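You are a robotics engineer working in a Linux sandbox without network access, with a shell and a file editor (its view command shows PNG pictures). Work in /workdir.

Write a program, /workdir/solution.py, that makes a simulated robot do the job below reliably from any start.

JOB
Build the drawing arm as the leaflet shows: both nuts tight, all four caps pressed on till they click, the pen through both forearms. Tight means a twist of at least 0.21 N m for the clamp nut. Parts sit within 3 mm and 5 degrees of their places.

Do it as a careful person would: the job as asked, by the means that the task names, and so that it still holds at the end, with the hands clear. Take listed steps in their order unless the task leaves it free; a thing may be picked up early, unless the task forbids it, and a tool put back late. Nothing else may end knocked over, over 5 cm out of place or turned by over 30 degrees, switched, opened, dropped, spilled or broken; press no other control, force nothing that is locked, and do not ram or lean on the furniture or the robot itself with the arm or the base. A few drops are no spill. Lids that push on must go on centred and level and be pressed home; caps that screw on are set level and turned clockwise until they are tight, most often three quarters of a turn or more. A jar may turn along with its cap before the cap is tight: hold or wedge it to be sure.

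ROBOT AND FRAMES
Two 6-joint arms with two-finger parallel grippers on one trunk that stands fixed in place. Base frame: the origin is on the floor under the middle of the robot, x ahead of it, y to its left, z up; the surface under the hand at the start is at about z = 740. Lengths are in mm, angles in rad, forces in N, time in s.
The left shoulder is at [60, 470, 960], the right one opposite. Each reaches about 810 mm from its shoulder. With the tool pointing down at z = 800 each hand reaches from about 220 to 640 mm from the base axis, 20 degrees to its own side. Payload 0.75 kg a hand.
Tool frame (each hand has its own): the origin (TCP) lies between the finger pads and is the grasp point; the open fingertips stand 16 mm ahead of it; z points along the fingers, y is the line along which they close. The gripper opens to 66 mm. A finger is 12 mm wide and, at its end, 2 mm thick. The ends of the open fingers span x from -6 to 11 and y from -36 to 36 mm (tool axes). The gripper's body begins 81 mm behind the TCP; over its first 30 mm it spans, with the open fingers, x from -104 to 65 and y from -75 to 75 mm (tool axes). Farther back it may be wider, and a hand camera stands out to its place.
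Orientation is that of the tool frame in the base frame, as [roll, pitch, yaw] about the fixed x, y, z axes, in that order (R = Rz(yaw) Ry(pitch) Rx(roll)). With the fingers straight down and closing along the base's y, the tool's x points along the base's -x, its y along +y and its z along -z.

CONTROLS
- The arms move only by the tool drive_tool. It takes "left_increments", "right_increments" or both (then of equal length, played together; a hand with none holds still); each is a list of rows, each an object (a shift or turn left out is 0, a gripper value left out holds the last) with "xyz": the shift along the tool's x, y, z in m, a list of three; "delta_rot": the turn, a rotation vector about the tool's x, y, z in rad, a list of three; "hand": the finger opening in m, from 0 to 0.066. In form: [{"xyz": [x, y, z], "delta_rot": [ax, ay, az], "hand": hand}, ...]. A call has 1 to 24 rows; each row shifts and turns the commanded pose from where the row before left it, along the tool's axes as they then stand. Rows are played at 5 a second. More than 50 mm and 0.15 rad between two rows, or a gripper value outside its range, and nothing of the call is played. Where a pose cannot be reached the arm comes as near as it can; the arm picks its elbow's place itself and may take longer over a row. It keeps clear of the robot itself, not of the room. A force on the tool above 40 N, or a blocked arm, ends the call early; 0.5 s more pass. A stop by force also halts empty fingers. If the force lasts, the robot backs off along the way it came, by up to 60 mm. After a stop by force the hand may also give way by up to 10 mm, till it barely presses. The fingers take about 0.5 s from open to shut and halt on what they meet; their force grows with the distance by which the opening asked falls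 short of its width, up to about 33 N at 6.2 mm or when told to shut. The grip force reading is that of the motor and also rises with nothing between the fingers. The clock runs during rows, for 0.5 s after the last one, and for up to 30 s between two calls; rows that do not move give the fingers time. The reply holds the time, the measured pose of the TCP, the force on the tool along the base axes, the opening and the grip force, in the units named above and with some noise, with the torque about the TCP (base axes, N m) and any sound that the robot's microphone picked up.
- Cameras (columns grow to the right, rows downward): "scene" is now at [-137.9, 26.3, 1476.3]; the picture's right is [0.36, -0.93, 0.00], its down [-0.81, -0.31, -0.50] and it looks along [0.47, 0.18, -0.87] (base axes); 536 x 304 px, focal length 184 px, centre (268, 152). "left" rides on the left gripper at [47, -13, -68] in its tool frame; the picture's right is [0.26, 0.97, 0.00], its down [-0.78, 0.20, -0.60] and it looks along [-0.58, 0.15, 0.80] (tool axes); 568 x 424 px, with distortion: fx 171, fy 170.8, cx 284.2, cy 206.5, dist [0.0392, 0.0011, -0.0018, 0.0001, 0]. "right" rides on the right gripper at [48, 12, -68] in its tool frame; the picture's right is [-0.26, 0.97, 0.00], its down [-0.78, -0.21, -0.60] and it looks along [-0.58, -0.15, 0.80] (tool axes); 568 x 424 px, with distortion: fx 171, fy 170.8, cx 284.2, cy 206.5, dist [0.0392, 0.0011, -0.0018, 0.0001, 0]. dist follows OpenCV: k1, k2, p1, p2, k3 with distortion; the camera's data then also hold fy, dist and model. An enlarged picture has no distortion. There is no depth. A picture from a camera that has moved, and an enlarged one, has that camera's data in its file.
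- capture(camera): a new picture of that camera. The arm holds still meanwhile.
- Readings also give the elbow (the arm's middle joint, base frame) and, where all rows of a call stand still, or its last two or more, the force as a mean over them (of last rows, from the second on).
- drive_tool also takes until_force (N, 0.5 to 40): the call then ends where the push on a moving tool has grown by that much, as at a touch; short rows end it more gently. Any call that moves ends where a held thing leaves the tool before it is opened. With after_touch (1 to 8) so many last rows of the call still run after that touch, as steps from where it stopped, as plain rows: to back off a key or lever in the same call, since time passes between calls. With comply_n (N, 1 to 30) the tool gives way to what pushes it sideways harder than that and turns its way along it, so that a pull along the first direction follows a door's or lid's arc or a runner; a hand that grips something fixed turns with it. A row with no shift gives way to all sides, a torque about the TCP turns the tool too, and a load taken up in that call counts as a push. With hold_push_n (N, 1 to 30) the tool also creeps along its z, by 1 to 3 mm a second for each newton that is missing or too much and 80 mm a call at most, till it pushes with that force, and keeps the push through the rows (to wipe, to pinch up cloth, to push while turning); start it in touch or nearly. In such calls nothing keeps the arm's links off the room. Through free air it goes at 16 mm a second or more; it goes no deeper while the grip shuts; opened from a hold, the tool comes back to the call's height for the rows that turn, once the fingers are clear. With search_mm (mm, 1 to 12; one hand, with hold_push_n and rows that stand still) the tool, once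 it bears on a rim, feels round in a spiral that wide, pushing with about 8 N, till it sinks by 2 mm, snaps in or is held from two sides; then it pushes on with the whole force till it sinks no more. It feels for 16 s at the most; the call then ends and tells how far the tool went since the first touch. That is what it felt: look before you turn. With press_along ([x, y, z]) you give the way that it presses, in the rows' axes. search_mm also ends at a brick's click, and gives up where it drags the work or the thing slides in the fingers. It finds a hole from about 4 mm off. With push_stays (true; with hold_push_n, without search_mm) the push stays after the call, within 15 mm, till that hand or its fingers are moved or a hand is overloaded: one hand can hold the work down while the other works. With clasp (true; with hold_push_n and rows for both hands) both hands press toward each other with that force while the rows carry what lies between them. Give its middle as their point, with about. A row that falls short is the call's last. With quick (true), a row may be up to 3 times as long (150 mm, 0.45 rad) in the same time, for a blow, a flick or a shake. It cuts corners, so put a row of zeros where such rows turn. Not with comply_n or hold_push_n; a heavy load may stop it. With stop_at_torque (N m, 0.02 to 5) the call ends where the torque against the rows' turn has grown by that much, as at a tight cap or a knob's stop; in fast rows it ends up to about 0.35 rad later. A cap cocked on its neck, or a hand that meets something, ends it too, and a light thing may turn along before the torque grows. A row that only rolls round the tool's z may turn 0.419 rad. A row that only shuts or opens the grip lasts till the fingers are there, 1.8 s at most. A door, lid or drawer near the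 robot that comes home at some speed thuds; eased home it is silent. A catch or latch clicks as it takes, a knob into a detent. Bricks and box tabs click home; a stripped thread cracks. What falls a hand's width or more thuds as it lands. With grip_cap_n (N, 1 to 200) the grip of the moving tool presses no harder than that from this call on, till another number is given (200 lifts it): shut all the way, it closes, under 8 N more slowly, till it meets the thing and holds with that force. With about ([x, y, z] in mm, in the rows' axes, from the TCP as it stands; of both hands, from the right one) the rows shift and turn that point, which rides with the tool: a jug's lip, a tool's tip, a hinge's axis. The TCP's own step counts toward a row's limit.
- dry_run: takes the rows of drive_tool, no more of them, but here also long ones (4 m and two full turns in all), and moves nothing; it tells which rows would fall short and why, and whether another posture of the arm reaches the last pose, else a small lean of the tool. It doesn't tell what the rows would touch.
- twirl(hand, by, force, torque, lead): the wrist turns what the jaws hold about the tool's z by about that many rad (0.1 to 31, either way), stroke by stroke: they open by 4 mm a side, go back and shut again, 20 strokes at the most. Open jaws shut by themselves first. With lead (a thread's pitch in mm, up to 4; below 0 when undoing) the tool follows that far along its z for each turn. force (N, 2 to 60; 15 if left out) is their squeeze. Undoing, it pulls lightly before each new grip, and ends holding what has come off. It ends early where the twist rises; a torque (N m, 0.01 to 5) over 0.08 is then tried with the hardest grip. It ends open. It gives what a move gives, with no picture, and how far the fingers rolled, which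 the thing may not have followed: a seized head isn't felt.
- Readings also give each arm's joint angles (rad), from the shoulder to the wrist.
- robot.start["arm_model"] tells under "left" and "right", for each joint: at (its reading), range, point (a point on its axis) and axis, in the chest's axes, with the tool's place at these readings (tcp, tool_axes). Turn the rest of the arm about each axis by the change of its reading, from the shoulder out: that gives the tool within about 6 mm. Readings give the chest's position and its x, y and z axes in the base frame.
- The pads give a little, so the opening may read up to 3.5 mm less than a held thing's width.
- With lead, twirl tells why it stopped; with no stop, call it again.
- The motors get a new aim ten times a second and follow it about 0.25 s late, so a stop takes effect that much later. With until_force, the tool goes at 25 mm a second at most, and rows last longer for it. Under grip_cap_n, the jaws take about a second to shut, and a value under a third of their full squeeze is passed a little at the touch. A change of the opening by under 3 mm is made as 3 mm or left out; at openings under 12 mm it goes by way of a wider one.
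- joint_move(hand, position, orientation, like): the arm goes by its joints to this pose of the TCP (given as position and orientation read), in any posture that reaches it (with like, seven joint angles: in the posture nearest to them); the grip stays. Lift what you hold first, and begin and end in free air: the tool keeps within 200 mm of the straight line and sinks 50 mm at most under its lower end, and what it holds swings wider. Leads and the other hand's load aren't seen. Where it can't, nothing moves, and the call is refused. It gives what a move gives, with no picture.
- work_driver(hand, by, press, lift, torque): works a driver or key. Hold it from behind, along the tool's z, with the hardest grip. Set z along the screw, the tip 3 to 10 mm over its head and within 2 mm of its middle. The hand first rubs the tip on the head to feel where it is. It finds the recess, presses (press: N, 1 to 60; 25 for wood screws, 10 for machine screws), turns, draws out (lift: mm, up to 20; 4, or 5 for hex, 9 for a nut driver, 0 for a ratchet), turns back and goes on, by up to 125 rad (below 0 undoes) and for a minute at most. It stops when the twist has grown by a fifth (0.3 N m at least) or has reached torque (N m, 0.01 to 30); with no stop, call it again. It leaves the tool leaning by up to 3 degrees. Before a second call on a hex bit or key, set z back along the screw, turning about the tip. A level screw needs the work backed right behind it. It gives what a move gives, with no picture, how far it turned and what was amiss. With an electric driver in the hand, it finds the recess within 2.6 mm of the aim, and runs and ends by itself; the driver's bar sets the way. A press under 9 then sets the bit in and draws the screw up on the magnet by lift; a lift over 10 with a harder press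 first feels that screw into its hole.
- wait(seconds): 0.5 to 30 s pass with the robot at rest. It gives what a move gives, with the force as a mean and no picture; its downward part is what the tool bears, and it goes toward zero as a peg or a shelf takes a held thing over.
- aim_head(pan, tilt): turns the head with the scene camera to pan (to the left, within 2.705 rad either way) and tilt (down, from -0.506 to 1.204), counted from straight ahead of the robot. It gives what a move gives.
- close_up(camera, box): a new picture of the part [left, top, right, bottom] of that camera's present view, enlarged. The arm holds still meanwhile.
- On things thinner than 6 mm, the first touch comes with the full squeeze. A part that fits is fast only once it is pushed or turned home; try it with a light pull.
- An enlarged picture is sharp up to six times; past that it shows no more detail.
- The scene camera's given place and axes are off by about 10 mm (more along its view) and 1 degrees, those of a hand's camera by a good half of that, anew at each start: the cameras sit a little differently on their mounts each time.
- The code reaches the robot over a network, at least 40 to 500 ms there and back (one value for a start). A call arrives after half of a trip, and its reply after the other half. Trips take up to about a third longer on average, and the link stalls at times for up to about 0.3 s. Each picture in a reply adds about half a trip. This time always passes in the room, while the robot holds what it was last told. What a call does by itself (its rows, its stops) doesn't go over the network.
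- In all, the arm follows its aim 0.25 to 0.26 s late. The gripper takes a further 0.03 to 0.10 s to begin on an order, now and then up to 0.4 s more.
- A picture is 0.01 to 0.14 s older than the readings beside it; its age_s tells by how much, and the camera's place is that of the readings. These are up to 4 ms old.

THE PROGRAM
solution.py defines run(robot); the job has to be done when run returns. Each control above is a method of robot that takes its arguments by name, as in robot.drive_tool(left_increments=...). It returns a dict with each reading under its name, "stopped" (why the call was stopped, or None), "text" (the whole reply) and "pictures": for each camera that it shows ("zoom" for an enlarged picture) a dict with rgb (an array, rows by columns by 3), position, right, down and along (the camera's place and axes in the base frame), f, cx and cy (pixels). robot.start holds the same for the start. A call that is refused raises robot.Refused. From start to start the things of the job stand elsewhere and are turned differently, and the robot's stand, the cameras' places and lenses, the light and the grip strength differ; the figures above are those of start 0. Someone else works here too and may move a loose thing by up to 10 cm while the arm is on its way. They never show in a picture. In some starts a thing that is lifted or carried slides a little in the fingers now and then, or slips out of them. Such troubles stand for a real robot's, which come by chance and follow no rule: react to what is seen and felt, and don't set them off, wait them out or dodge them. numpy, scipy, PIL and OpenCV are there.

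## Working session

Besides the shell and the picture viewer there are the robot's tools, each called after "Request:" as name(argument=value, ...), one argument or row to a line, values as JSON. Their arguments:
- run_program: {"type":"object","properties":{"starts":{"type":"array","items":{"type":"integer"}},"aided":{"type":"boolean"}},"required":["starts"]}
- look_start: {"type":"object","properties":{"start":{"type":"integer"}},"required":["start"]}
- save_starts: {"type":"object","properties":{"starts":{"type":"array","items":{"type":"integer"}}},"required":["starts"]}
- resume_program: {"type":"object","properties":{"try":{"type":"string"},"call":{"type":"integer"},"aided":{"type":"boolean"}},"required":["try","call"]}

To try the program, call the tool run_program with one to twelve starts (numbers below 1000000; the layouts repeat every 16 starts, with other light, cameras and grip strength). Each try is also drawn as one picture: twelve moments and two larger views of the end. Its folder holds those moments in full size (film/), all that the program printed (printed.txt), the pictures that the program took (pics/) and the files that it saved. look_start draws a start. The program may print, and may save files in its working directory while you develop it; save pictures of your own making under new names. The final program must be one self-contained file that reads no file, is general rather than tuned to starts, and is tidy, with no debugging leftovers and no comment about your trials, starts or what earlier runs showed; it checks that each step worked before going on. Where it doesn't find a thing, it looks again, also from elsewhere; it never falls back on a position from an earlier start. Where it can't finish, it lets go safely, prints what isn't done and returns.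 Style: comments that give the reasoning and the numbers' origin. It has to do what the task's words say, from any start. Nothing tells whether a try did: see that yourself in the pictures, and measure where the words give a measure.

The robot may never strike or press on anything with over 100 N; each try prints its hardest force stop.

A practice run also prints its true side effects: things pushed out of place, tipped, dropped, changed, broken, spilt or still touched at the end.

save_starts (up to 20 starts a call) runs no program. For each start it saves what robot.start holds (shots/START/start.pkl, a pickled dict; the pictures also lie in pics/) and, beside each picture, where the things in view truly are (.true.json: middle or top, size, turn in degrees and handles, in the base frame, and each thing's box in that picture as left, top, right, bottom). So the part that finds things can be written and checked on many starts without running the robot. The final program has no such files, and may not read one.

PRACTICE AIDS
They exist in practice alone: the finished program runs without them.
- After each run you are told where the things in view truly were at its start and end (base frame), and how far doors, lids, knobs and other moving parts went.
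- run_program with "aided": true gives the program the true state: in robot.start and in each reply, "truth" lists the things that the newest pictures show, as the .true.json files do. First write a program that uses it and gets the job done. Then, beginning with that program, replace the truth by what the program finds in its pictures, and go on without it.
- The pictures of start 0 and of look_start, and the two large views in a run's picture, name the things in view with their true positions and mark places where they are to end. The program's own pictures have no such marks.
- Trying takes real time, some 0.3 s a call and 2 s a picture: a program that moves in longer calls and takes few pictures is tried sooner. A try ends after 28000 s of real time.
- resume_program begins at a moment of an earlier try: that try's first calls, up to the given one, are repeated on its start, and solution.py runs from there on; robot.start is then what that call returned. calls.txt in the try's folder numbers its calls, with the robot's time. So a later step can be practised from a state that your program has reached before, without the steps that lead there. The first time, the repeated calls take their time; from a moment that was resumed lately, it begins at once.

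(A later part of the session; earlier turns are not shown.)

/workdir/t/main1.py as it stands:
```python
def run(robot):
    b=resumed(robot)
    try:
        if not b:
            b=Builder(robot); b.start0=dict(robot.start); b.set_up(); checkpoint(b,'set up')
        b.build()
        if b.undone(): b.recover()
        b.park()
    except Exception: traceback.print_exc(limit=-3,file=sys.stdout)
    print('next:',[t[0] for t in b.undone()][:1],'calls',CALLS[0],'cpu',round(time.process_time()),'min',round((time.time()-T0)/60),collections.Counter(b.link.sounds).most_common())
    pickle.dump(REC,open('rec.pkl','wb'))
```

Request:
run_program(
  starts=[11,2,7,12,0,4],
)

```text
start 11: the program ran to its end; ended at 1346 s after 546 calls; force stops 0; side effects: none; picture: runs/025_start11/film.png
truly, at the start (base frame, mm): drawing slate middle [365.0, 300.0, 761.0], turned -90.0 degrees; servo motor middle [301.0, -13.0, 780.0], turned -87.0 degrees; upper arm middle [485.0, 397.0, 768.0], turned -90.0 degrees; spacer ring middle [421.0, -159.0, 755.0], turned -76.0 degrees; footed forearm middle [565.0, 381.0, 775.0], turned -90.0 degrees; servo motor middle [457.0, -84.0, 780.0], turned -10.0 degrees; upper arm middle [430.0, 397.0, 768.0], turned -90.0 degrees; spacer ring middle [420.0, -250.0, 755.0], turned -90.0 degrees; plain forearm middle [495.0, -204.0, 763.0], turned -90.0 degrees; clamp bar middle [575.0, -190.0, 762.0], turned -90.0 degrees; felt pen middle [574.0, -320.0, 802.0], turned -90.0 degrees; shaft cap middle [305.0, 155.0, 756.0], turned -114.0 degrees; elbow cap middle [355.0, -250.0, 756.0], turned -90.0 degrees; clamp nut middle [635.0, 320.0, 757.0], turned 170.0 degrees; shaft cap middle [328.0, 62.0, 756.0],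 turned 132.0 degrees; elbow cap middle [326.0, -408.0, 746.0], turned -160.0 degrees
truly, at the end (base frame, mm): drawing slate middle [368.0, -118.0, 763.0], turned 124.0 degrees; servo motor middle [459.0, -21.0, 790.0], turned -56.0 degrees; upper arm middle [485.0, 397.0, 768.0], turned -90.0 degrees; spacer ring middle [450.0, -194.0, 755.0], turned -152.0 degrees; footed forearm middle [565.0, 382.0, 775.0], turned -90.0 degrees; servo motor middle [492.0, -71.0, 790.0], turned -56.0 degrees; upper arm middle [430.0, 397.0, 768.0], turned -90.0 degrees; spacer ring middle [420.0, -250.0, 755.0], turned -90.0 degrees; plain forearm middle [499.0, -207.0, 763.0], turned -100.0 degrees; clamp bar middle [487.0, -37.0, 800.0], turned -56.0 degrees; felt pen middle [574.0, -320.0, 802.0], turned -90.0 degrees; shaft cap middle [305.0, 155.0, 756.0], turned -113.0 degrees; elbow cap middle [355.0, -250.0, 756.0], turned -90.0 degrees; clamp nut middle [455.0, 9.0, 810.0], turned 18.0 degrees; shaft cap middle [384.0, 196.0, 756.0], turned 56.0 degrees; elbow cap middle [326.0, -408.0, 746.0], turned -160.0 degrees
454 TROUBLE tighten the right nut: the base is not where it was
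473 TROUBLE tighten the right nut: the base is not where it was
492 TROUBLE tighten the right nut: the base is not where it was
511 TROUBLE tighten the right nut: the base is not where it was
530 TROUBLE tighten the right nut: the base is not where it was
next: ['tighten the right nut'] calls 546 cpu 198 min 25 []

start 2: the program ran to its end; ended at 1680 s after 699 calls; force stops 0; side effects: none; picture: runs/025_start2/film.png
truly, at the start (base frame, mm): drawing slate middle [365.0, 250.0, 761.0], turned -90.0 degrees; servo motor middle [313.0, 34.0, 780.0], turned 159.0 degrees; upper arm middle [485.0, 347.0, 768.0], turned -90.0 degrees; spacer ring middle [308.0, -133.0, 755.0], turned 150.0 degrees; footed forearm middle [565.0, 331.0, 775.0], turned -90.0 degrees; servo motor middle [439.0, -199.0, 780.0], turned 87.0 degrees; upper arm middle [430.0, 347.0, 768.0], turned -90.0 degrees; spacer ring middle [521.0, -467.0, 745.0], turned 100.0 degrees; plain forearm middle [495.0, -254.0, 763.0], turned -90.0 degrees; clamp bar middle [575.0, -240.0, 762.0], turned -90.0 degrees; felt pen middle [574.0, -370.0, 802.0], turned -90.0 degrees; shaft cap middle [361.0, 168.0, 756.0], turned 156.0 degrees; elbow cap middle [355.0, -300.0, 756.0], turned -90.0 degrees; clamp nut middle [671.0, 304.0, 747.0], turned -83.0 degrees; shaft cap middle [480.0, 183.0, 756.0], turned -20.0 degrees; elbow cap middle [314.0, -451.0, 746.0], turned -10.0 degrees
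truly, at the end (base frame, mm): drawing slate middle [340.0, -1.0, 763.0], turned 92.0 degrees; servo motor middle [468.0, 33.0, 790.0], turned -88.0 degrees; upper arm middle [486.0, 347.0, 768.0], turned -90.0 degrees; spacer ring middle [308.0, -133.0, 755.0], turned 150.0 degrees; footed forearm middle [566.0, 332.0, 775.0], turned -90.0 degrees; servo motor middle [470.0, -27.0, 790.0], turned -88.0 degrees; upper arm middle [431.0, 347.0, 768.0], turned -90.0 degrees; spacer ring middle [521.0, -467.0, 745.0], turned 100.0 degrees; plain forearm middle [495.0, -254.0, 763.0], turned -90.0 degrees; clamp bar middle [484.0, 3.0, 800.0], turned -88.0 degrees; felt pen middle [574.0, -371.0, 802.0], turned -90.0 degrees; shaft cap middle [362.0, 168.0, 756.0], turned 156.0 degrees; elbow cap middle [356.0, -300.0, 756.0], turned -90.0 degrees; clamp nut middle [671.0, 304.0, 747.0], turned -83.0 degrees; shaft cap middle [481.0, 183.0, 756.0], turned -20.0 degrees; elbow cap middle [314.0, -451.0, 746.0], turned -10.0 degrees
147 TROUBLE fit the left servo: the left servo does not go on
222 TROUBLE fit the left servo: the left servo is not in its place
297 TROUBLE fit the slate: the slate is not in its place
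400 TROUBLE fit the clamp bar: the clamp bar does not go on
539 TROUBLE fit the left nut: the nut has slipped
587 TROUBLE fit the left nut: the left nut is not in its place
624 TROUBLE fit the left nut: the nut is not where it was
655 TROUBLE fit the left nut: the nut is not where it was
686 TROUBLE fit the left nut: the nut is not where it was
next: ['fit the left nut'] calls 699 cpu 237 min 30 []

start 7: the program ran to its end; ended at 2805 s after 1134 calls; force stops 1, the hardest at 40 N; side effects: da ring0 on the floor; picture: runs/025_start7/film.png
truly, at the start (base frame, mm): drawing slate middle [415.0, 250.0, 761.0], turned -90.0 degrees; servo motor middle [456.0, 150.0, 780.0], turned -118.0 degrees; upper arm middle [535.0, 347.0, 768.0], turned -90.0 degrees; spacer ring middle [514.0, -156.0, 755.0], turned -3.0 degrees; footed forearm middle [615.0, 331.0, 775.0], turned -90.0 degrees; servo motor middle [345.0, -142.0, 780.0], turned 44.0 degrees; upper arm middle [480.0, 347.0, 768.0], turned -90.0 degrees; spacer ring middle [564.0, -459.0, 745.0], turned 87.0 degrees; plain forearm middle [545.0, -254.0, 763.0], turned -90.0 degrees; clamp bar middle [625.0, -240.0, 762.0], turned -90.0 degrees; felt pen middle [624.0, -370.0, 802.0], turned -90.0 degrees; shaft cap middle [358.0, 135.0, 756.0], turned -33.0 degrees; elbow cap middle [475.0, -493.0, 746.0], turned 84.0 degrees; clamp nut middle [634.0, 134.0, 757.0], turned -134.0 degrees; shaft cap middle [377.0, -31.0, 756.0], turned -65.0 degrees; elbow cap middle [359.0, -454.0, 746.0], turned -44.0 degrees
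truly, at the end (base frame, mm): drawing slate middle [278.0, 48.0, 763.0], turned 68.0 degrees; servo motor middle [409.0, 28.0, 790.0], turned -112.0 degrees; upper arm middle [347.0, -37.0, 815.0], turned -156.0 degrees; footed forearm middle [325.0, 72.0, 790.0], turned -159.0 degrees; servo motor middle [386.0, -27.0, 790.0], turned -112.0 degrees; upper arm middle [387.0, 62.0, 815.0], turned 113.0 degrees; spacer ring middle [318.0, -50.0, 809.0], turned -5.0 degrees; plain forearm middle [545.0, -254.0, 763.0], turned -90.0 degrees; clamp bar middle [410.0, -4.0, 800.0], turned -112.0 degrees; shaft cap middle [400.0, 32.0, 820.0], turned 71.0 degrees; elbow cap middle [475.0, -493.0, 746.0], turned 84.0 degrees; clamp nut middle [432.0, 48.0, 810.0], turned -35.0 degrees; shaft cap middle [377.0, -24.0, 819.0], turned 70.0 degrees; elbow cap middle [359.0, -454.0, 746.0], turned -44.0 degrees; clamp nut middle [389.0, -58.0, 811.0], turned -98.0 degrees
220 TROUBLE fit the slate: the slate does not go on
313 TROUBLE fit the slate: the slate does not go on
372 TROUBLE fit the slate: the left arm was stopped: stopped in row 2 (left hand): the force on the tool passed its limit at 40 N (the readings are from after the stop); the commanded pose is now the measured one
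529 TROUBLE run the left nut down: the base is not where it was
577 TROUBLE fit the right nut: the nut is not where it was
683 TROUBLE tighten the right nut: the base is not where it was
722 TROUBLE tighten the right nut: the right nut is not tight
746 TROUBLE tighten the right nut: the base is not where it was
1070 TROUBLE fit the left ring: the left ring is not in its place
1084 TROUBLE fit the left ring: the ring is not where it was
1098 TROUBLE fit the left ring: the ring is not where it was
1112 TROUBLE fit the left ring: the ring is not where it was
1125 TROUBLE fit the left ring: the ring is not where it was
next: ['fit the left ring'] calls 1134 cpu 205 min 45 [('snap', 2), ('pop', 1), ('thud', 1)]

start 12: the program ran to its end; ended at 2332 s after 1017 calls; force stops 0; side effects: none; picture: runs/025_start12/film.png
truly, at the start (base frame, mm): drawing slate middle [315.0, 150.0, 761.0], turned -90.0 degrees; servo motor middle [408.0, 54.0, 780.0], turned -128.0 degrees; upper arm middle [435.0, 247.0, 768.0], turned -90.0 degrees; spacer ring middle [265.0, -250.0, 755.0], turned 60.0 degrees; footed forearm middle [515.0, 231.0, 775.0], turned -90.0 degrees; servo motor middle [282.0, -295.0, 780.0], turned 66.0 degrees; upper arm middle [380.0, 247.0, 768.0], turned -90.0 degrees; spacer ring middle [370.0, -400.0, 755.0], turned -90.0 degrees; plain forearm middle [445.0, -354.0, 763.0], turned -90.0 degrees; clamp bar middle [525.0, -340.0, 762.0], turned -90.0 degrees; felt pen middle [524.0, -470.0, 802.0], turned -90.0 degrees; shaft cap middle [312.0, 37.0, 756.0], turned 130.0 degrees; elbow cap middle [305.0, -400.0, 756.0], turned -90.0 degrees; clamp nut middle [497.0, 64.0, 757.0], turned -64.0 degrees; elbow cap middle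 [374.0, -558.0, 746.0], turned 37.0 degrees; clamp nut middle [445.0, -470.0, 757.0], turned -90.0 degrees
truly, at the end (base frame, mm): drawing slate middle [313.0, 0.0, 765.0], turned -75.0 degrees; servo motor middle [430.0, 60.0, 790.0], turned -75.0 degrees; upper arm middle [419.0, -28.0, 815.0], turned -120.0 degrees; spacer ring middle [265.0, -249.0, 755.0], turned 60.0 degrees; footed forearm middle [417.0, 112.0, 768.0], turned -134.0 degrees; servo motor middle [445.0, 3.0, 790.0], turned -75.0 degrees; upper arm middle [392.0, 74.0, 815.0], turned 150.0 degrees; spacer ring middle [403.0, -56.0, 809.0], turned -157.0 degrees; plain forearm middle [445.0, -353.0, 763.0], turned -90.0 degrees; clamp bar middle [451.0, 35.0, 800.0], turned -76.0 degrees; felt pen middle [525.0, -469.0, 802.0], turned -90.0 degrees; shaft cap middle [436.0, 0.0, 820.0], turned 84.0 degrees; elbow cap middle [305.0, -399.0, 756.0], turned -90.0 degrees; clamp nut middle [437.0, 90.0, 810.0], turned 9.0 degrees; elbow cap middle [374.0, -558.0, 746.0], turned 37.0 degrees; clamp nut middle [466.0, -20.0, 811.0], turned 9.0 degrees
200 TROUBLE fit the left servo: the left servo is not in its place
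257 TROUBLE fit the left servo: the base is not where it was
315 TROUBLE fit the left servo: the left servo is not in its place
379 TROUBLE fit the slate: the left arm was stopped: stopped in row 17 (left hand): the held thing left the tool; the commanded pose is now the measured one
676 TROUBLE tighten the right nut: the base is not where it was
922 TROUBLE fit the footed forearm: the left arm was stopped: stopped in row 7 (left hand): the held thing left the tool; the commanded pose is now the measured one
941 TROUBLE fit the footed forearm: the footed forearm is not where it was
961 TROUBLE fit the footed forearm: the footed forearm is not where it was
981 TROUBLE fit the footed forearm: the footed forearm is not where it was
1001 TROUBLE fit the footed forearm: the footed forearm is not where it was
next: ['fit the footed forearm'] calls 1017 cpu 216 min 38 [('snap', 2), ('pop', 2), ('thud', 1)]

start 0: the program ran to its end; ended at 1424 s after 625 calls; force stops 0; side effects: none; picture: runs/025_start0/film.png
truly, at the start (base frame, mm): drawing slate middle [365.0, 300.0, 761.0], turned -90.0 degrees; servo motor middle [291.0, 183.0, 780.0], turned -28.0 degrees; upper arm middle [485.0, 397.0, 768.0], turned -90.0 degrees; spacer ring middle [342.0, -90.0, 755.0], turned 53.0 degrees; footed forearm middle [565.0, 381.0, 775.0], turned -90.0 degrees; servo motor middle [363.0, -142.0, 780.0], turned -24.0 degrees; upper arm middle [430.0, 397.0, 768.0], turned -90.0 degrees; spacer ring middle [273.0, -289.0, 745.0], turned 17.0 degrees; plain forearm middle [495.0, -204.0, 763.0], turned -90.0 degrees; clamp bar middle [575.0, -190.0, 762.0], turned -90.0 degrees; felt pen middle [574.0, -320.0, 802.0], turned -90.0 degrees; shaft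 cap middle [450.0, 209.0, 756.0], turned -135.0 degrees; elbow cap middle [271.0, -237.0, 747.0], turned 97.0 degrees; clamp nut middle [555.0, 287.0, 757.0], turned 26.0 degrees; shaft cap middle [382.0, 201.0, 756.0], turned 138.0 degrees; elbow cap middle [244.0, -318.0, 747.0], turned 75.0 degrees
truly, at the end (base frame, mm): drawing slate middle [307.0, -7.0, 763.0], turned 79.0 degrees; servo motor middle [439.0, -1.0, 790.0], turned -100.0 degrees; upper arm middle [514.0, 240.0, 768.0], turned -83.0 degrees; spacer ring middle [321.0, -151.0, 755.0], turned 67.0 degrees; footed forearm middle [565.0, 381.0, 775.0], turned -90.0 degrees; servo motor middle [428.0, -60.0, 790.0], turned -100.0 degrees; upper arm middle [430.0, 397.0, 768.0], turned -90.0 degrees; spacer ring middle [273.0, -289.0, 745.0], turned 17.0 degrees; plain forearm middle [495.0, -204.0, 763.0], turned -90.0 degrees; clamp bar middle [447.0, -32.0, 800.0], turned -100.0 degrees; shaft cap middle [450.0, 209.0, 756.0], turned -135.0 degrees; elbow cap middle [271.0, -237.0, 747.0], turned 97.0 degrees; clamp nut middle [458.0, 23.0, 810.0], turned -55.0 degrees; shaft cap middle [382.0, 201.0, 756.0], turned 138.0 degrees; elbow cap middle [244.0, -318.0, 747.0], turned 75.0 degrees; clamp nut middle [437.0, -89.0, 811.0], turned -52.0 degrees
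166 TROUBLE fit the slate: the left arm was stopped: stopped in row 6 (left hand): the held thing left the tool; the commanded pose is now the measured one
396 TROUBLE run the right nut down: the base is not where it was
546 TROUBLE fit the left upper arm: the base is not where it was
571 TROUBLE fit the left upper arm: something is under the left hand
586 TROUBLE fit the left upper arm: something is under the left hand
601 TROUBLE fit the left upper arm: something is under the left hand
616 TROUBLE fit the left upper arm: something is under the left hand
next: ['fit the left upper arm'] calls 625 cpu 97 min 26 [('thud', 1)]

start 4: the program ran to its end; ended at 1273 s after 376 calls; force stops 0; side effects: none; picture: runs/025_start4/film.png
truly, at the start (base frame, mm): drawing slate middle [415.0, 200.0, 761.0], turned -90.0 degrees; servo motor middle [488.0, 89.0, 780.0], turned -90.0 degrees; upper arm middle [535.0, 297.0, 768.0], turned -90.0 degrees; spacer ring middle [505.0, -199.0, 755.0], turned -91.0 degrees; footed forearm middle [615.0, 281.0, 775.0], turned -90.0 degrees; servo motor middle [284.0, -221.0, 750.0], turned -167.0 degrees; upper arm middle [480.0, 297.0, 768.0], turned -90.0 degrees; spacer ring middle [470.0, -350.0, 755.0], turned -90.0 degrees; plain forearm middle [545.0, -304.0, 763.0], turned -90.0 degrees; clamp bar middle [625.0, -290.0, 762.0], turned -90.0 degrees; felt pen middle [624.0, -420.0, 802.0], turned -90.0 degrees; shaft cap middle [519.0, 209.0, 756.0], turned -172.0 degrees; elbow cap middle [309.0, -350.0, 746.0], turned 136.0 degrees; clamp nut middle [562.0, 112.0, 757.0], turned -42.0 degrees; shaft cap middle [382.0, 84.0, 756.0], turned 67.0 degrees; elbow cap middle [457.0, -531.0, 746.0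], turned 100.0 degrees
truly, at the end (base frame, mm): drawing slate middle [415.0, 200.0, 761.0], turned -90.0 degrees; servo motor middle [457.0, 31.0, 790.0], turned -91.0 degrees; upper arm middle [535.0, 297.0, 768.0], turned -90.0 degrees; footed forearm middle [615.0, 281.0, 775.0], turned -90.0 degrees; servo motor middle [284.0, -221.0, 750.0], turned -167.0 degrees; upper arm middle [480.0, 297.0, 768.0], turned -90.0 degrees; spacer ring middle [470.0, -350.0, 755.0], turned -90.0 degrees; plain forearm middle [545.0, -304.0, 763.0], turned -90.0 degrees; clamp bar middle [625.0, -290.0, 762.0], turned -90.0 degrees; felt pen middle [624.0, -420.0, 802.0], turned -90.0 degrees; shaft cap middle [519.0, 209.0, 756.0], turned -172.0 degrees; elbow cap middle [309.0, -350.0, 746.0], turned 136.0 degrees; clamp nut middle [486.0, 158.0, 757.0], turned -52.0 degrees; shaft cap middle [364.0, 274.0, 756.0], turned -101.0 degrees; elbow cap middle [457.0, -531.0, 746.0], turned 100.0 degrees; clamp nut middle [545.0, -420.0, 757.0], turned -90.0 degrees
185 TROUBLE fit the left servo: the left servo does not go on
278 TROUBLE fit the left servo: the left servo is not in its place
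299 TROUBLE fit the right servo: no way was found to take the servo
316 TROUBLE fit the right servo: no way was found to take the servo
333 TROUBLE fit the right servo: no way was found to take the servo
350 TROUBLE fit the right servo: no way was found to take the servo
367 TROUBLE fit the right servo: no way was found to take the servo
next: ['fit the right servo'] calls 376 cpu 554 min 26 []
```

```bash
cd /workdir && for s in 11 0 2; do echo "== $s"; grep -v "settled\|CHECKPOINT\| room \|inspect\| hover" runs/025_start$s/log.txt | awk '$1<290' | sed 's/radial.*aimed/a/' | cut -c1-105 | awk '{ if ($2==p && $2=="peck") n++; else n=0; p=$2; if (n<6) print }' | sed -n '/fit the left servo/,$p' | head -62; done
```

```text
== 11
124 TASK fit the left servo
134 grip 39.00 miss [2.1 0.7 0.4 0.2 -0.5 -0.3] [0.9 0.2 -0.1 0.2 -0.1 -0.3]
135 move right True 1.33 lean 30.00 [0.0 0.0 20.0] 56 56
138 load servo 0.74 [0.7 0.3 -0.0 0.4 0.4 -0.1] 0.74
138 seat-base 0.89 [-0.3 -0.2 0.3 0.0 -0.1 -0.1]
146 peck 0 [0.5 0.2 0.2] a [-0.3 -0.4] [-6.7 -5.2 3.7]
147 peck 1 [1.9 -0.1 0.2] a [-0.4 -0.3] [-1.7 -1.3 4.1]
148 peck 2 [1.5 0.3 0.2] a [-0.9 -0.5] [-1.5 -1.2 4.1]
149 peck 3 [0.7 1.7 0.1] a [-1.0 0.2] [1.5 1.4 3.8]
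150 peck 4 [0.2 0.3 -0.1] a [-2.1 -0.7] [-0.9 -0.4 5.3]
151 peck 5 [1.0 0.5 0.2] a [-0.9 -1.0] [0.7 -0.5 3.8]
158 load servo 0.74 [0.1 -0.0 -0.1 0.1 0.0 -0.1] 0.74
158 seat-base 0.89 [-2.1 -2.2 0.0 0.0 0.0 0.4]
162 peck 0 [0.2 0.6 -2.2] a [-0.3 -0.4] [-2.4 -1.7 2.6]
163 sunk [0.3 0.2 3.4] 1.79 [-4.0 -3.1 2.3]
164 sunk [0.5 0.4 -0.1] -4.00 [-6.7 -6.5 5.9]
167 after 0.74 [0.6 0.5 0.1] [0.3 0.1] []
167 TASK fit the right servo
177 grip 18.80 miss [1.5 0.3 0.2 0.1 -0.2 0.0] [0.4 0.2 -0.2 -0.0 -0.0 -0.0]
178 move right True 0.33 lean 20.00 [0.0 0.0 20.0] 36 36
183 load servo 0.74 [0.6 0.3 -1.0 0.3 0.3 -0.5] 0.74
183 seat-base 0.89 [0.1 -0.2 0.4 -0.0 -0.1 0.0]
189 peck 0 [1.7 0.2 -0.4] a [-0.3 -0.4] [-1.0 -0.3 7.8]
190 peck 1 [-0.1 -0.1 -3.6] a [-0.8 -0.3] [0.7 1.3 2.7]
191 sunk [-0.3 0.0 -0.1] 0.37 [-1.6 -1.1 2.5]
192 sunk [0.5 0.3 -0.3] -4.00 [0.2 3.4 11.1]
195 after 0.76 [0.0 0.7 -0.6] [0.3 -0.1] []
195 TASK fit the slate
205 grip 54.70 miss [1.2 -0.1 0.2 0.1 -0.1 0.3] [0.6 -0.5 0.0 -0.2 0.0 -0.2]
206 move left True 0.13 lean 0.00 [0.0 0.0 5.5] 66 66
210 load slate 0.97 [-1.0 0.3 -0.5 0.1 -0.2 0.1] 0.97
210 seat-base 0.89 [1.1 0.7 0.1 -0.0 0.2 -0.0]
215 peck 0 [0.9 -0.3 -0.2] a [-0.3 0.4] [-2.3 0.3 9.5]
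216 peck 1 [1.8 -0.5 -0.2] a [-0.5 0.4] [-1.3 -0.1 5.7]
217 peck 2 [0.4 -1.3 -0.3] a [-1.0 -0.0] [-1.5 1.3 6.7]
218 peck 3 [0.3 0.8 -0.2] a [-0.7 1.0] [-0.5 -1.0 10.2]
219 peck 4 [-0.3 -0.1 -2.9] a [-1.6 0.1] [1.4 -3.4 3.6]
220 sunk [-0.4 0.0 -0.1] -4.00 [0.8 -1.5 9.2]
223 after 1.00 [0.1 0.6 -0.3] [0.2 0.1] []
223 TASK fit the clamp bar
234 grip 16.90 miss [2.9 0.9 -0.1 0.2 -0.7 0.0] [-0.0 -0.0 -0.4 0.1 0.1 -0.1]
235 move right True 1.41 lean -25.00 [0.0 0.0 5.5] 34 34
238 load clamp bar 0.94 [0.0 0.3 0.3 0.0 0.1 -0.2] 0.94
238 seat-base 0.90 [-1.6 -0.2 -0.9 -0.0 -0.2 -0.1]
243 peck 0 [-0.6 -1.3 -4.5] a [-0.3 -0.4] [-4.5 -3.3 0.8]
244 sunk [0.4 -0.6 13.2] 10.46 [2.0 0.8 2.0]
245 sunk [0.3 -1.1 4.3] 5.17 [-3.4 -4.1 1.3]
246 sunk [0.9 0.9 -0.2] -3.73 [2.9 0.2 12.2]
249 after 0.99 [0.8 0.4 0.5] [0.3 0.2] []
249 TASK fit the left nut
260 grip 25.10 miss [-0.8 1.5 0.1 0.1 0.2 0.3] [0.1 0.1 -0.9 0.1 -0.2 -0.1]
261 move left True 1.49 lean -10.00 [0.0 0.0 7.5] 44 44
265 load nut 0.88 [-3.3 0.9 0.1 0.1 0.2 -1.4] 0.88
265 seat-base 0.87 [1.0 0.5 0.5 0.1 0.1 0.1]
270 peck 0 [0.6 0.1 -0.8] a [-0.4 0.4] [2.1 -2.8 4.5]
271 peck 1 [0.3 0.3 -0.5] a [-0.5 0.2] [2.6 -3.2 3.0]
272 peck 2 [0.0 -0.6 -0.5] a [-0.4 -0.5] [2.1 -3.1 2.7]
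273 peck 3 [0.9 0.2 -0.9] a [0.0 0.3] [-0.8 -1.2 2.7]
274 peck 4 [0.4 0.0 -0.4] a [-1.0 -0.3] [1.7 -3.0 2.6]
275 peck 5 [1.2 -0.0 -0.2] a [0.1 -0.7] [0.9 -3.3 1.3]
282 load nut 0.87 [-0.0 -0.0 0.1 0.1 0.1 -0.2] 0.87
282 seat-base 0.90 [-0.2 -0.0 0.2 -0.0 0.0 0.1]
== 0
92 TASK fit the left servo
101 grip 18.90 miss [0.2 0.3 -0.7 -0.2 -0.0 -0.1] [0.7 0.7 -0.1 0.2 -0.3 0.1]
102 move left True 0.41 lean -15.00 [0.0 0.0 20.0] 36 36
105 load servo 0.63 [-0.4 0.1 0.1 -0.1 -0.1 0.2] 0.63
105 seat-base 0.94 [-1.3 -0.1 -0.2 0.0 -0.2 0.0]
112 peck 0 [2.1 -0.2 -0.7] a [-0.3 0.4] [0.5 -2.5 9.4]
113 peck 1 [-0.1 0.1 -5.2] a [-0.9 0.3] [-0.9 0.3 2.5]
114 sunk [0.0 -0.2 0.1] -1.15 [0.8 -1.6 5.6]
115 sunk [0.1 -0.2 -0.0] -4.00 [-4.9 3.5 8.9]
118 after 0.85 [-0.4 0.4 0.5] [0.5 0.3] []
118 TASK fit the right servo
130 grip 19.00 miss [0.2 -0.2 0.5 0.0 0.1 -0.3] [-0.2 -0.4 -0.7 -0.1 0.1 -0.1]
131 move right True 0.87 lean 15.00 [0.0 0.0 20.0] 36 36
137 load servo 0.57 [0.4 0.2 -1.6 0.0 -0.2 -0.4] 0.57
137 seat-base 0.92 [0.6 0.5 0.5 0.0 0.1 0.1]
147 peck 0 [-1.1 -1.1 -6.0] a [-0.3 -0.4] [4.8 7.6 0.9]
148 sunk [-0.4 -1.1 3.1] -2.03 [2.2 3.9 2.1]
149 sunk [-0.5 -1.0 1.6] -4.00 [1.8 3.7 2.5]
152 after 0.70 [0.3 -1.3 1.3] [0.5 -0.3] []
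152 TASK fit the slate
163 grip 54.70 miss [1.3 0.3 -0.7 -0.2 -0.1 -0.2] [1.1 0.1 -0.0 0.3 -0.3 0.0]
164 move left True 0.13 lean 0.00 [0.0 0.0 5.5] 66 66
166 TROUBLE fit the slate: the left arm was stopped: stopped in row 6 (left hand): the held thing left th
176 TASK fit the slate
182 grip 54.70 miss [0.7 -1.1 0.4 0.3 0.3 -0.1] [1.6 -0.5 -0.2 -0.1 -0.5 -0.1]
183 move left True 0.05 lean 5.00 [0.0 0.0 5.5] 66 66
187 load slate 0.94 [-0.3 0.1 4.3 0.0 -0.2 0.0] 0.94
187 seat-base 0.89 [0.1 -0.3 0.3 -0.0 0.1 -0.2]
193 peck 0 [0.0 0.3 -4.1] a [-0.3 0.4] [-1.0 1.7 3.5]
194 sunk [0.9 -0.8 -0.6] -4.00 [2.3 -2.1 8.7]
197 after 0.99 [0.5 -0.5 0.3] [0.2 0.1] []
197 TASK fit the clamp bar
213 grip 17.00 miss [2.3 0.4 0.1 0.1 -0.4 0.0] [0.6 0.0 -0.1 0.0 -0.2 -0.1]
214 move right True 1.40 lean -25.00 [0.0 0.0 5.5] 34 34
217 load clamp bar 0.84 [-0.3 -0.0 0.1 -0.3 0.0 -0.3] 0.84
217 seat-base 0.84 [-0.1 0.6 -0.5 0.0 -0.3 -0.0]
222 peck 0 [-0.1 0.4 -2.5] a [-0.3 -0.4] [2.2 2.1 2.8]
223 sunk [-0.0 0.3 14.0] 12.46 [1.4 1.3 3.6]
224 sunk [-0.1 -0.7 7.4] 5.98 [1.7 1.5 3.2]
225 sunk [-0.0 -0.9 0.6] -0.61 [-8.6 -9.1 4.2]
226 sunk [0.3 0.2 0.2] -4.00 [0.3 -0.6 5.4]
229 after 0.81 [-0.0 0.4 0.6] [0.4 -0.2] []
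229 TASK fit the left nut
240 grip 25.00 miss [2.1 -0.9 -0.5 0.0 -0.5 0.0] [0.6 0.6 -0.1 -0.1 -0.1 -0.1]
241 move left True 0.65 lean 0.00 [0.0 0.0 7.5] 44 44
244 load nut 0.86 [-0.8 0.2 1.7 -0.0 0.3 -0.2] 0.86
244 seat-base 0.85 [0.1 -0.6 0.1 -0.0 0.0 -0.1]
247 peck 0 [0.5 0.4 -7.0] a [-0.4 0.4] [2.2 -1.6 2.3]
248 sunk [1.1 -0.0 6.2] 3.50 [5.3 -4.5 12.8]
251 after 0.95 [0.4 0.3 7.1] [0.1 -0.3] []
251 TASK run the left nut down
253 base 0.87 [0.5 -0.4 0.2 -0.1 0.1 0.2]
254 nut 0.95 [-0.4 0.2 6.7] [-0.0 0.2]
254 reach [0.1 -0.6 -19.0] lean 0.08
263 wound 5.79 0.02 25.60 None
265 base 0.83 [0.1 0.2 0.4 -0.0 0.0 0.0]
266 nut 0.94 [-0.5 0.2 5.9] [-0.1 0.1]
266 reach [-0.5 -0.7 3.3] lean 0.08
274 wound 5.79 -0.00 25.40 None
276 base 0.81 [-0.3 0.4 0.5 -0.0 0.1 0.2]
277 nut 0.93 [-0.4 0.3 4.7] [0.0 0.0]
277 reach [-3.1 1.1 -4.1] lean 0.08
== 2
90 TASK fit the left servo
97 grip 19.10 miss [1.5 1.0 0.8 -0.0 -0.3 -0.1] [-0.3 -0.0 -0.3 0.0 0.2 -0.0]
98 move left True 0.39 lean 20.00 [0.0 0.0 20.0] 36 36
101 load servo 0.67 [0.1 0.7 -0.2 0.3 -0.1 -0.9] 0.67
101 seat-base 0.94 [-0.1 0.2 0.5 0.1 -0.1 -0.0]
105 peck 0 [-0.1 -0.0 0.0] a [-0.3 0.4] [-1.6 -0.6 9.2]
106 peck 1 [0.8 -0.6 -0.2] a [-0.2 0.3] [-1.2 0.4 6.7]
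107 peck 2 [-0.1 -0.5 -0.1] a [-0.3 -0.1] [-5.5 7.1 6.6]
108 peck 3 [0.2 1.8 -0.3] a [0.2 0.7] [-5.8 5.1 7.8]
109 peck 4 [0.3 -0.1 -0.3] a [-0.7 -0.5] [-6.8 6.9 7.8]
110 peck 5 [0.6 -0.9 -0.2] a [0.4 -0.9] [-6.8 8.1 6.8]
117 load servo 0.68 [0.0 0.0 -0.0 0.1 0.0 -0.3] 0.68
117 seat-base 0.94 [-0.2 -0.0 -0.0 -0.0 -0.0 -0.0]
121 peck 0 [-0.2 0.9 -0.1] a [-0.3 0.4] [-6.8 8.1 3.8]
122 peck 1 [1.4 -0.6 -0.2] a [-0.1 -0.1] [-4.6 5.5 4.3]
123 peck 2 [1.1 -1.0 -0.2] a [-0.5 -0.4] [0.9 -2.5 8.0]
124 peck 3 [0.3 -0.7 -0.3] a [-0.4 0.5] [-0.4 -3.3 9.1]
125 peck 4 [-0.6 -0.5 -0.3] a [-1.3 0.2] [-4.2 3.4 5.7]
126 peck 5 [1.3 -1.9 0.0] a [0.2 -0.1] [0.0 -2.0 5.8]
133 load servo 0.68 [0.0 0.0 0.2 0.1 -0.1 -0.0] 0.68
133 seat-base 0.94 [0.2 -0.3 0.0 -0.0 -0.0 -0.0]
138 peck 0 [-0.5 -1.1 -0.2] a [-0.3 0.4] [0.1 -2.2 4.1]
139 peck 1 [0.3 1.0 -0.2] a [-0.0 0.6] [0.1 -2.1 5.4]
140 peck 2 [0.8 1.1 -0.2] a [-0.0 -0.3] [-2.1 3.9 3.4]
141 peck 3 [0.8 1.1 -0.1] a [0.1 -0.1] [-5.0 5.9 4.1]
142 peck 4 [0.5 -0.4 -0.5] a [-0.9 -1.0] [2.2 -7.0 8.5]
143 peck 5 [1.1 -0.8 -0.1] a [0.1 -1.3] [0.1 0.0 1.6]
147 TROUBLE fit the left servo: the left servo does not go on
162 let go at 12.14
174 TASK fit the left servo
182 grip 19.10 miss [0.5 0.7 -1.3 0.3 -0.3 0.3] [-0.1 -0.1 -0.3 -0.0 0.0 -0.0]
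183 move left True 0.68 lean -15.00 [0.0 0.0 20.0] 36 36
187 load servo 0.77 [-0.3 0.9 -0.3 0.1 -0.0 -0.4] 0.77
187 seat-base 0.96 [-0.3 0.2 0.4 -0.0 0.1 0.0]
197 peck 0 [3.1 -2.8 0.4] a [-0.3 0.4] [0.3 -0.9 6.7]
198 peck 1 [2.6 -3.4 0.3] a [-1.3 1.2] [3.8 -6.8 12.2]
199 peck 2 [0.1 -3.1 0.4] a [-2.0 1.9] [-0.1 -0.4 7.9]
200 peck 3 [0.7 -1.5 0.4] a [-1.6 3.6] [0.7 -1.8 8.7]
201 peck 4 [-0.1 -0.5 -1.4] a [-2.6 3.5] [3.6 -5.3 9.2]
202 peck 5 [2.0 -1.7 1.5] a [-1.4 3.2] [-0.9 -0.5 7.6]
209 load servo 0.68 [0.0 0.1 -0.3 -0.0 5.7 -0.5] 0.54
209 seat-base 0.95 [0.1 0.3 -0.1 -0.1 -0.0 0.1]
217 peck 0 [-1.3 -1.6 -4.1] a [-0.3 0.4] [-5.1 4.9 4.3]
218 sunk [-0.9 -2.2 2.4] -0.11 [-2.0 1.1 3.3]
219 sunk [-0.6 -2.2 0.3] -4.00 [-5.4 1.9 8.1]
222 after 0.63 [-0.8 -2.9 0.7] [0.7 -0.4] []
222 TROUBLE fit the left servo: the left servo is not in its place
235 TASK fit the left servo
238 TASK fit the right servo
250 grip 19.10 miss [1.2 -0.5 0.3 -0.1 -0.2 -0.3] [-0.0 -0.4 -0.4 -0.2 -0.0 0.1]
251 move right True 0.42 lean 20.00 [0.0 0.0 20.0] 36 36
256 load servo 0.72 [0.7 0.6 -1.0 -0.1 0.0 0.3] 0.72
256 seat-base 0.93 [-0.2 -0.5 0.7 -0.0 -0.1 0.2]
260 peck 0 [0.1 -0.3 -4.3] a [-0.3 -0.4] [1.5 2.4 2.2]
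261 sunk [0.4 -0.2 0.5] -0.30 [0.1 2.2 3.7]
262 sunk [0.6 0.0 0.4] -4.00 [-3.0 -3.0 9.0]
265 after 0.70 [0.5 -0.3 0.5] [0.3 0.5] []
265 TASK fit the slate
276 grip 54.90 miss [1.0 -1.1 0.0 -0.1 -0.2 0.9] [1.1 -0.5 0.3 -0.1 -0.3 0.0]
277 move left True 0.13 lean 0.00 [0.0 0.0 5.5] 66 66
281 load slate 0.97 [-0.5 0.7 0.1 0.1 -0.2 0.1] 0.97
281 seat-base 0.91 [0.1 0.1 -0.1 -0.0 0.0 -0.2]
```

```bash
cd /workdir && wc -l src/* t/dbg.py t/main1.py && ls runs | tail -12
```

```text
   240 src/a_geom.py
   188 src/b_vision.py
   185 src/c_kit.py
   316 src/d_arm.py
    56 src/e_calibrate.py
   206 src/f_world.py
   191 src/g_plan.py
   336 src/h_work.py
   385 src/i_build.py
    63 t/dbg.py
    11 t/main1.py
  2177 total
021_start2
021_start5
021_start7
022_start11
023_start11
024_start11
025_start0
025_start11
025_start12
025_start2
025_start4
025_start7
```

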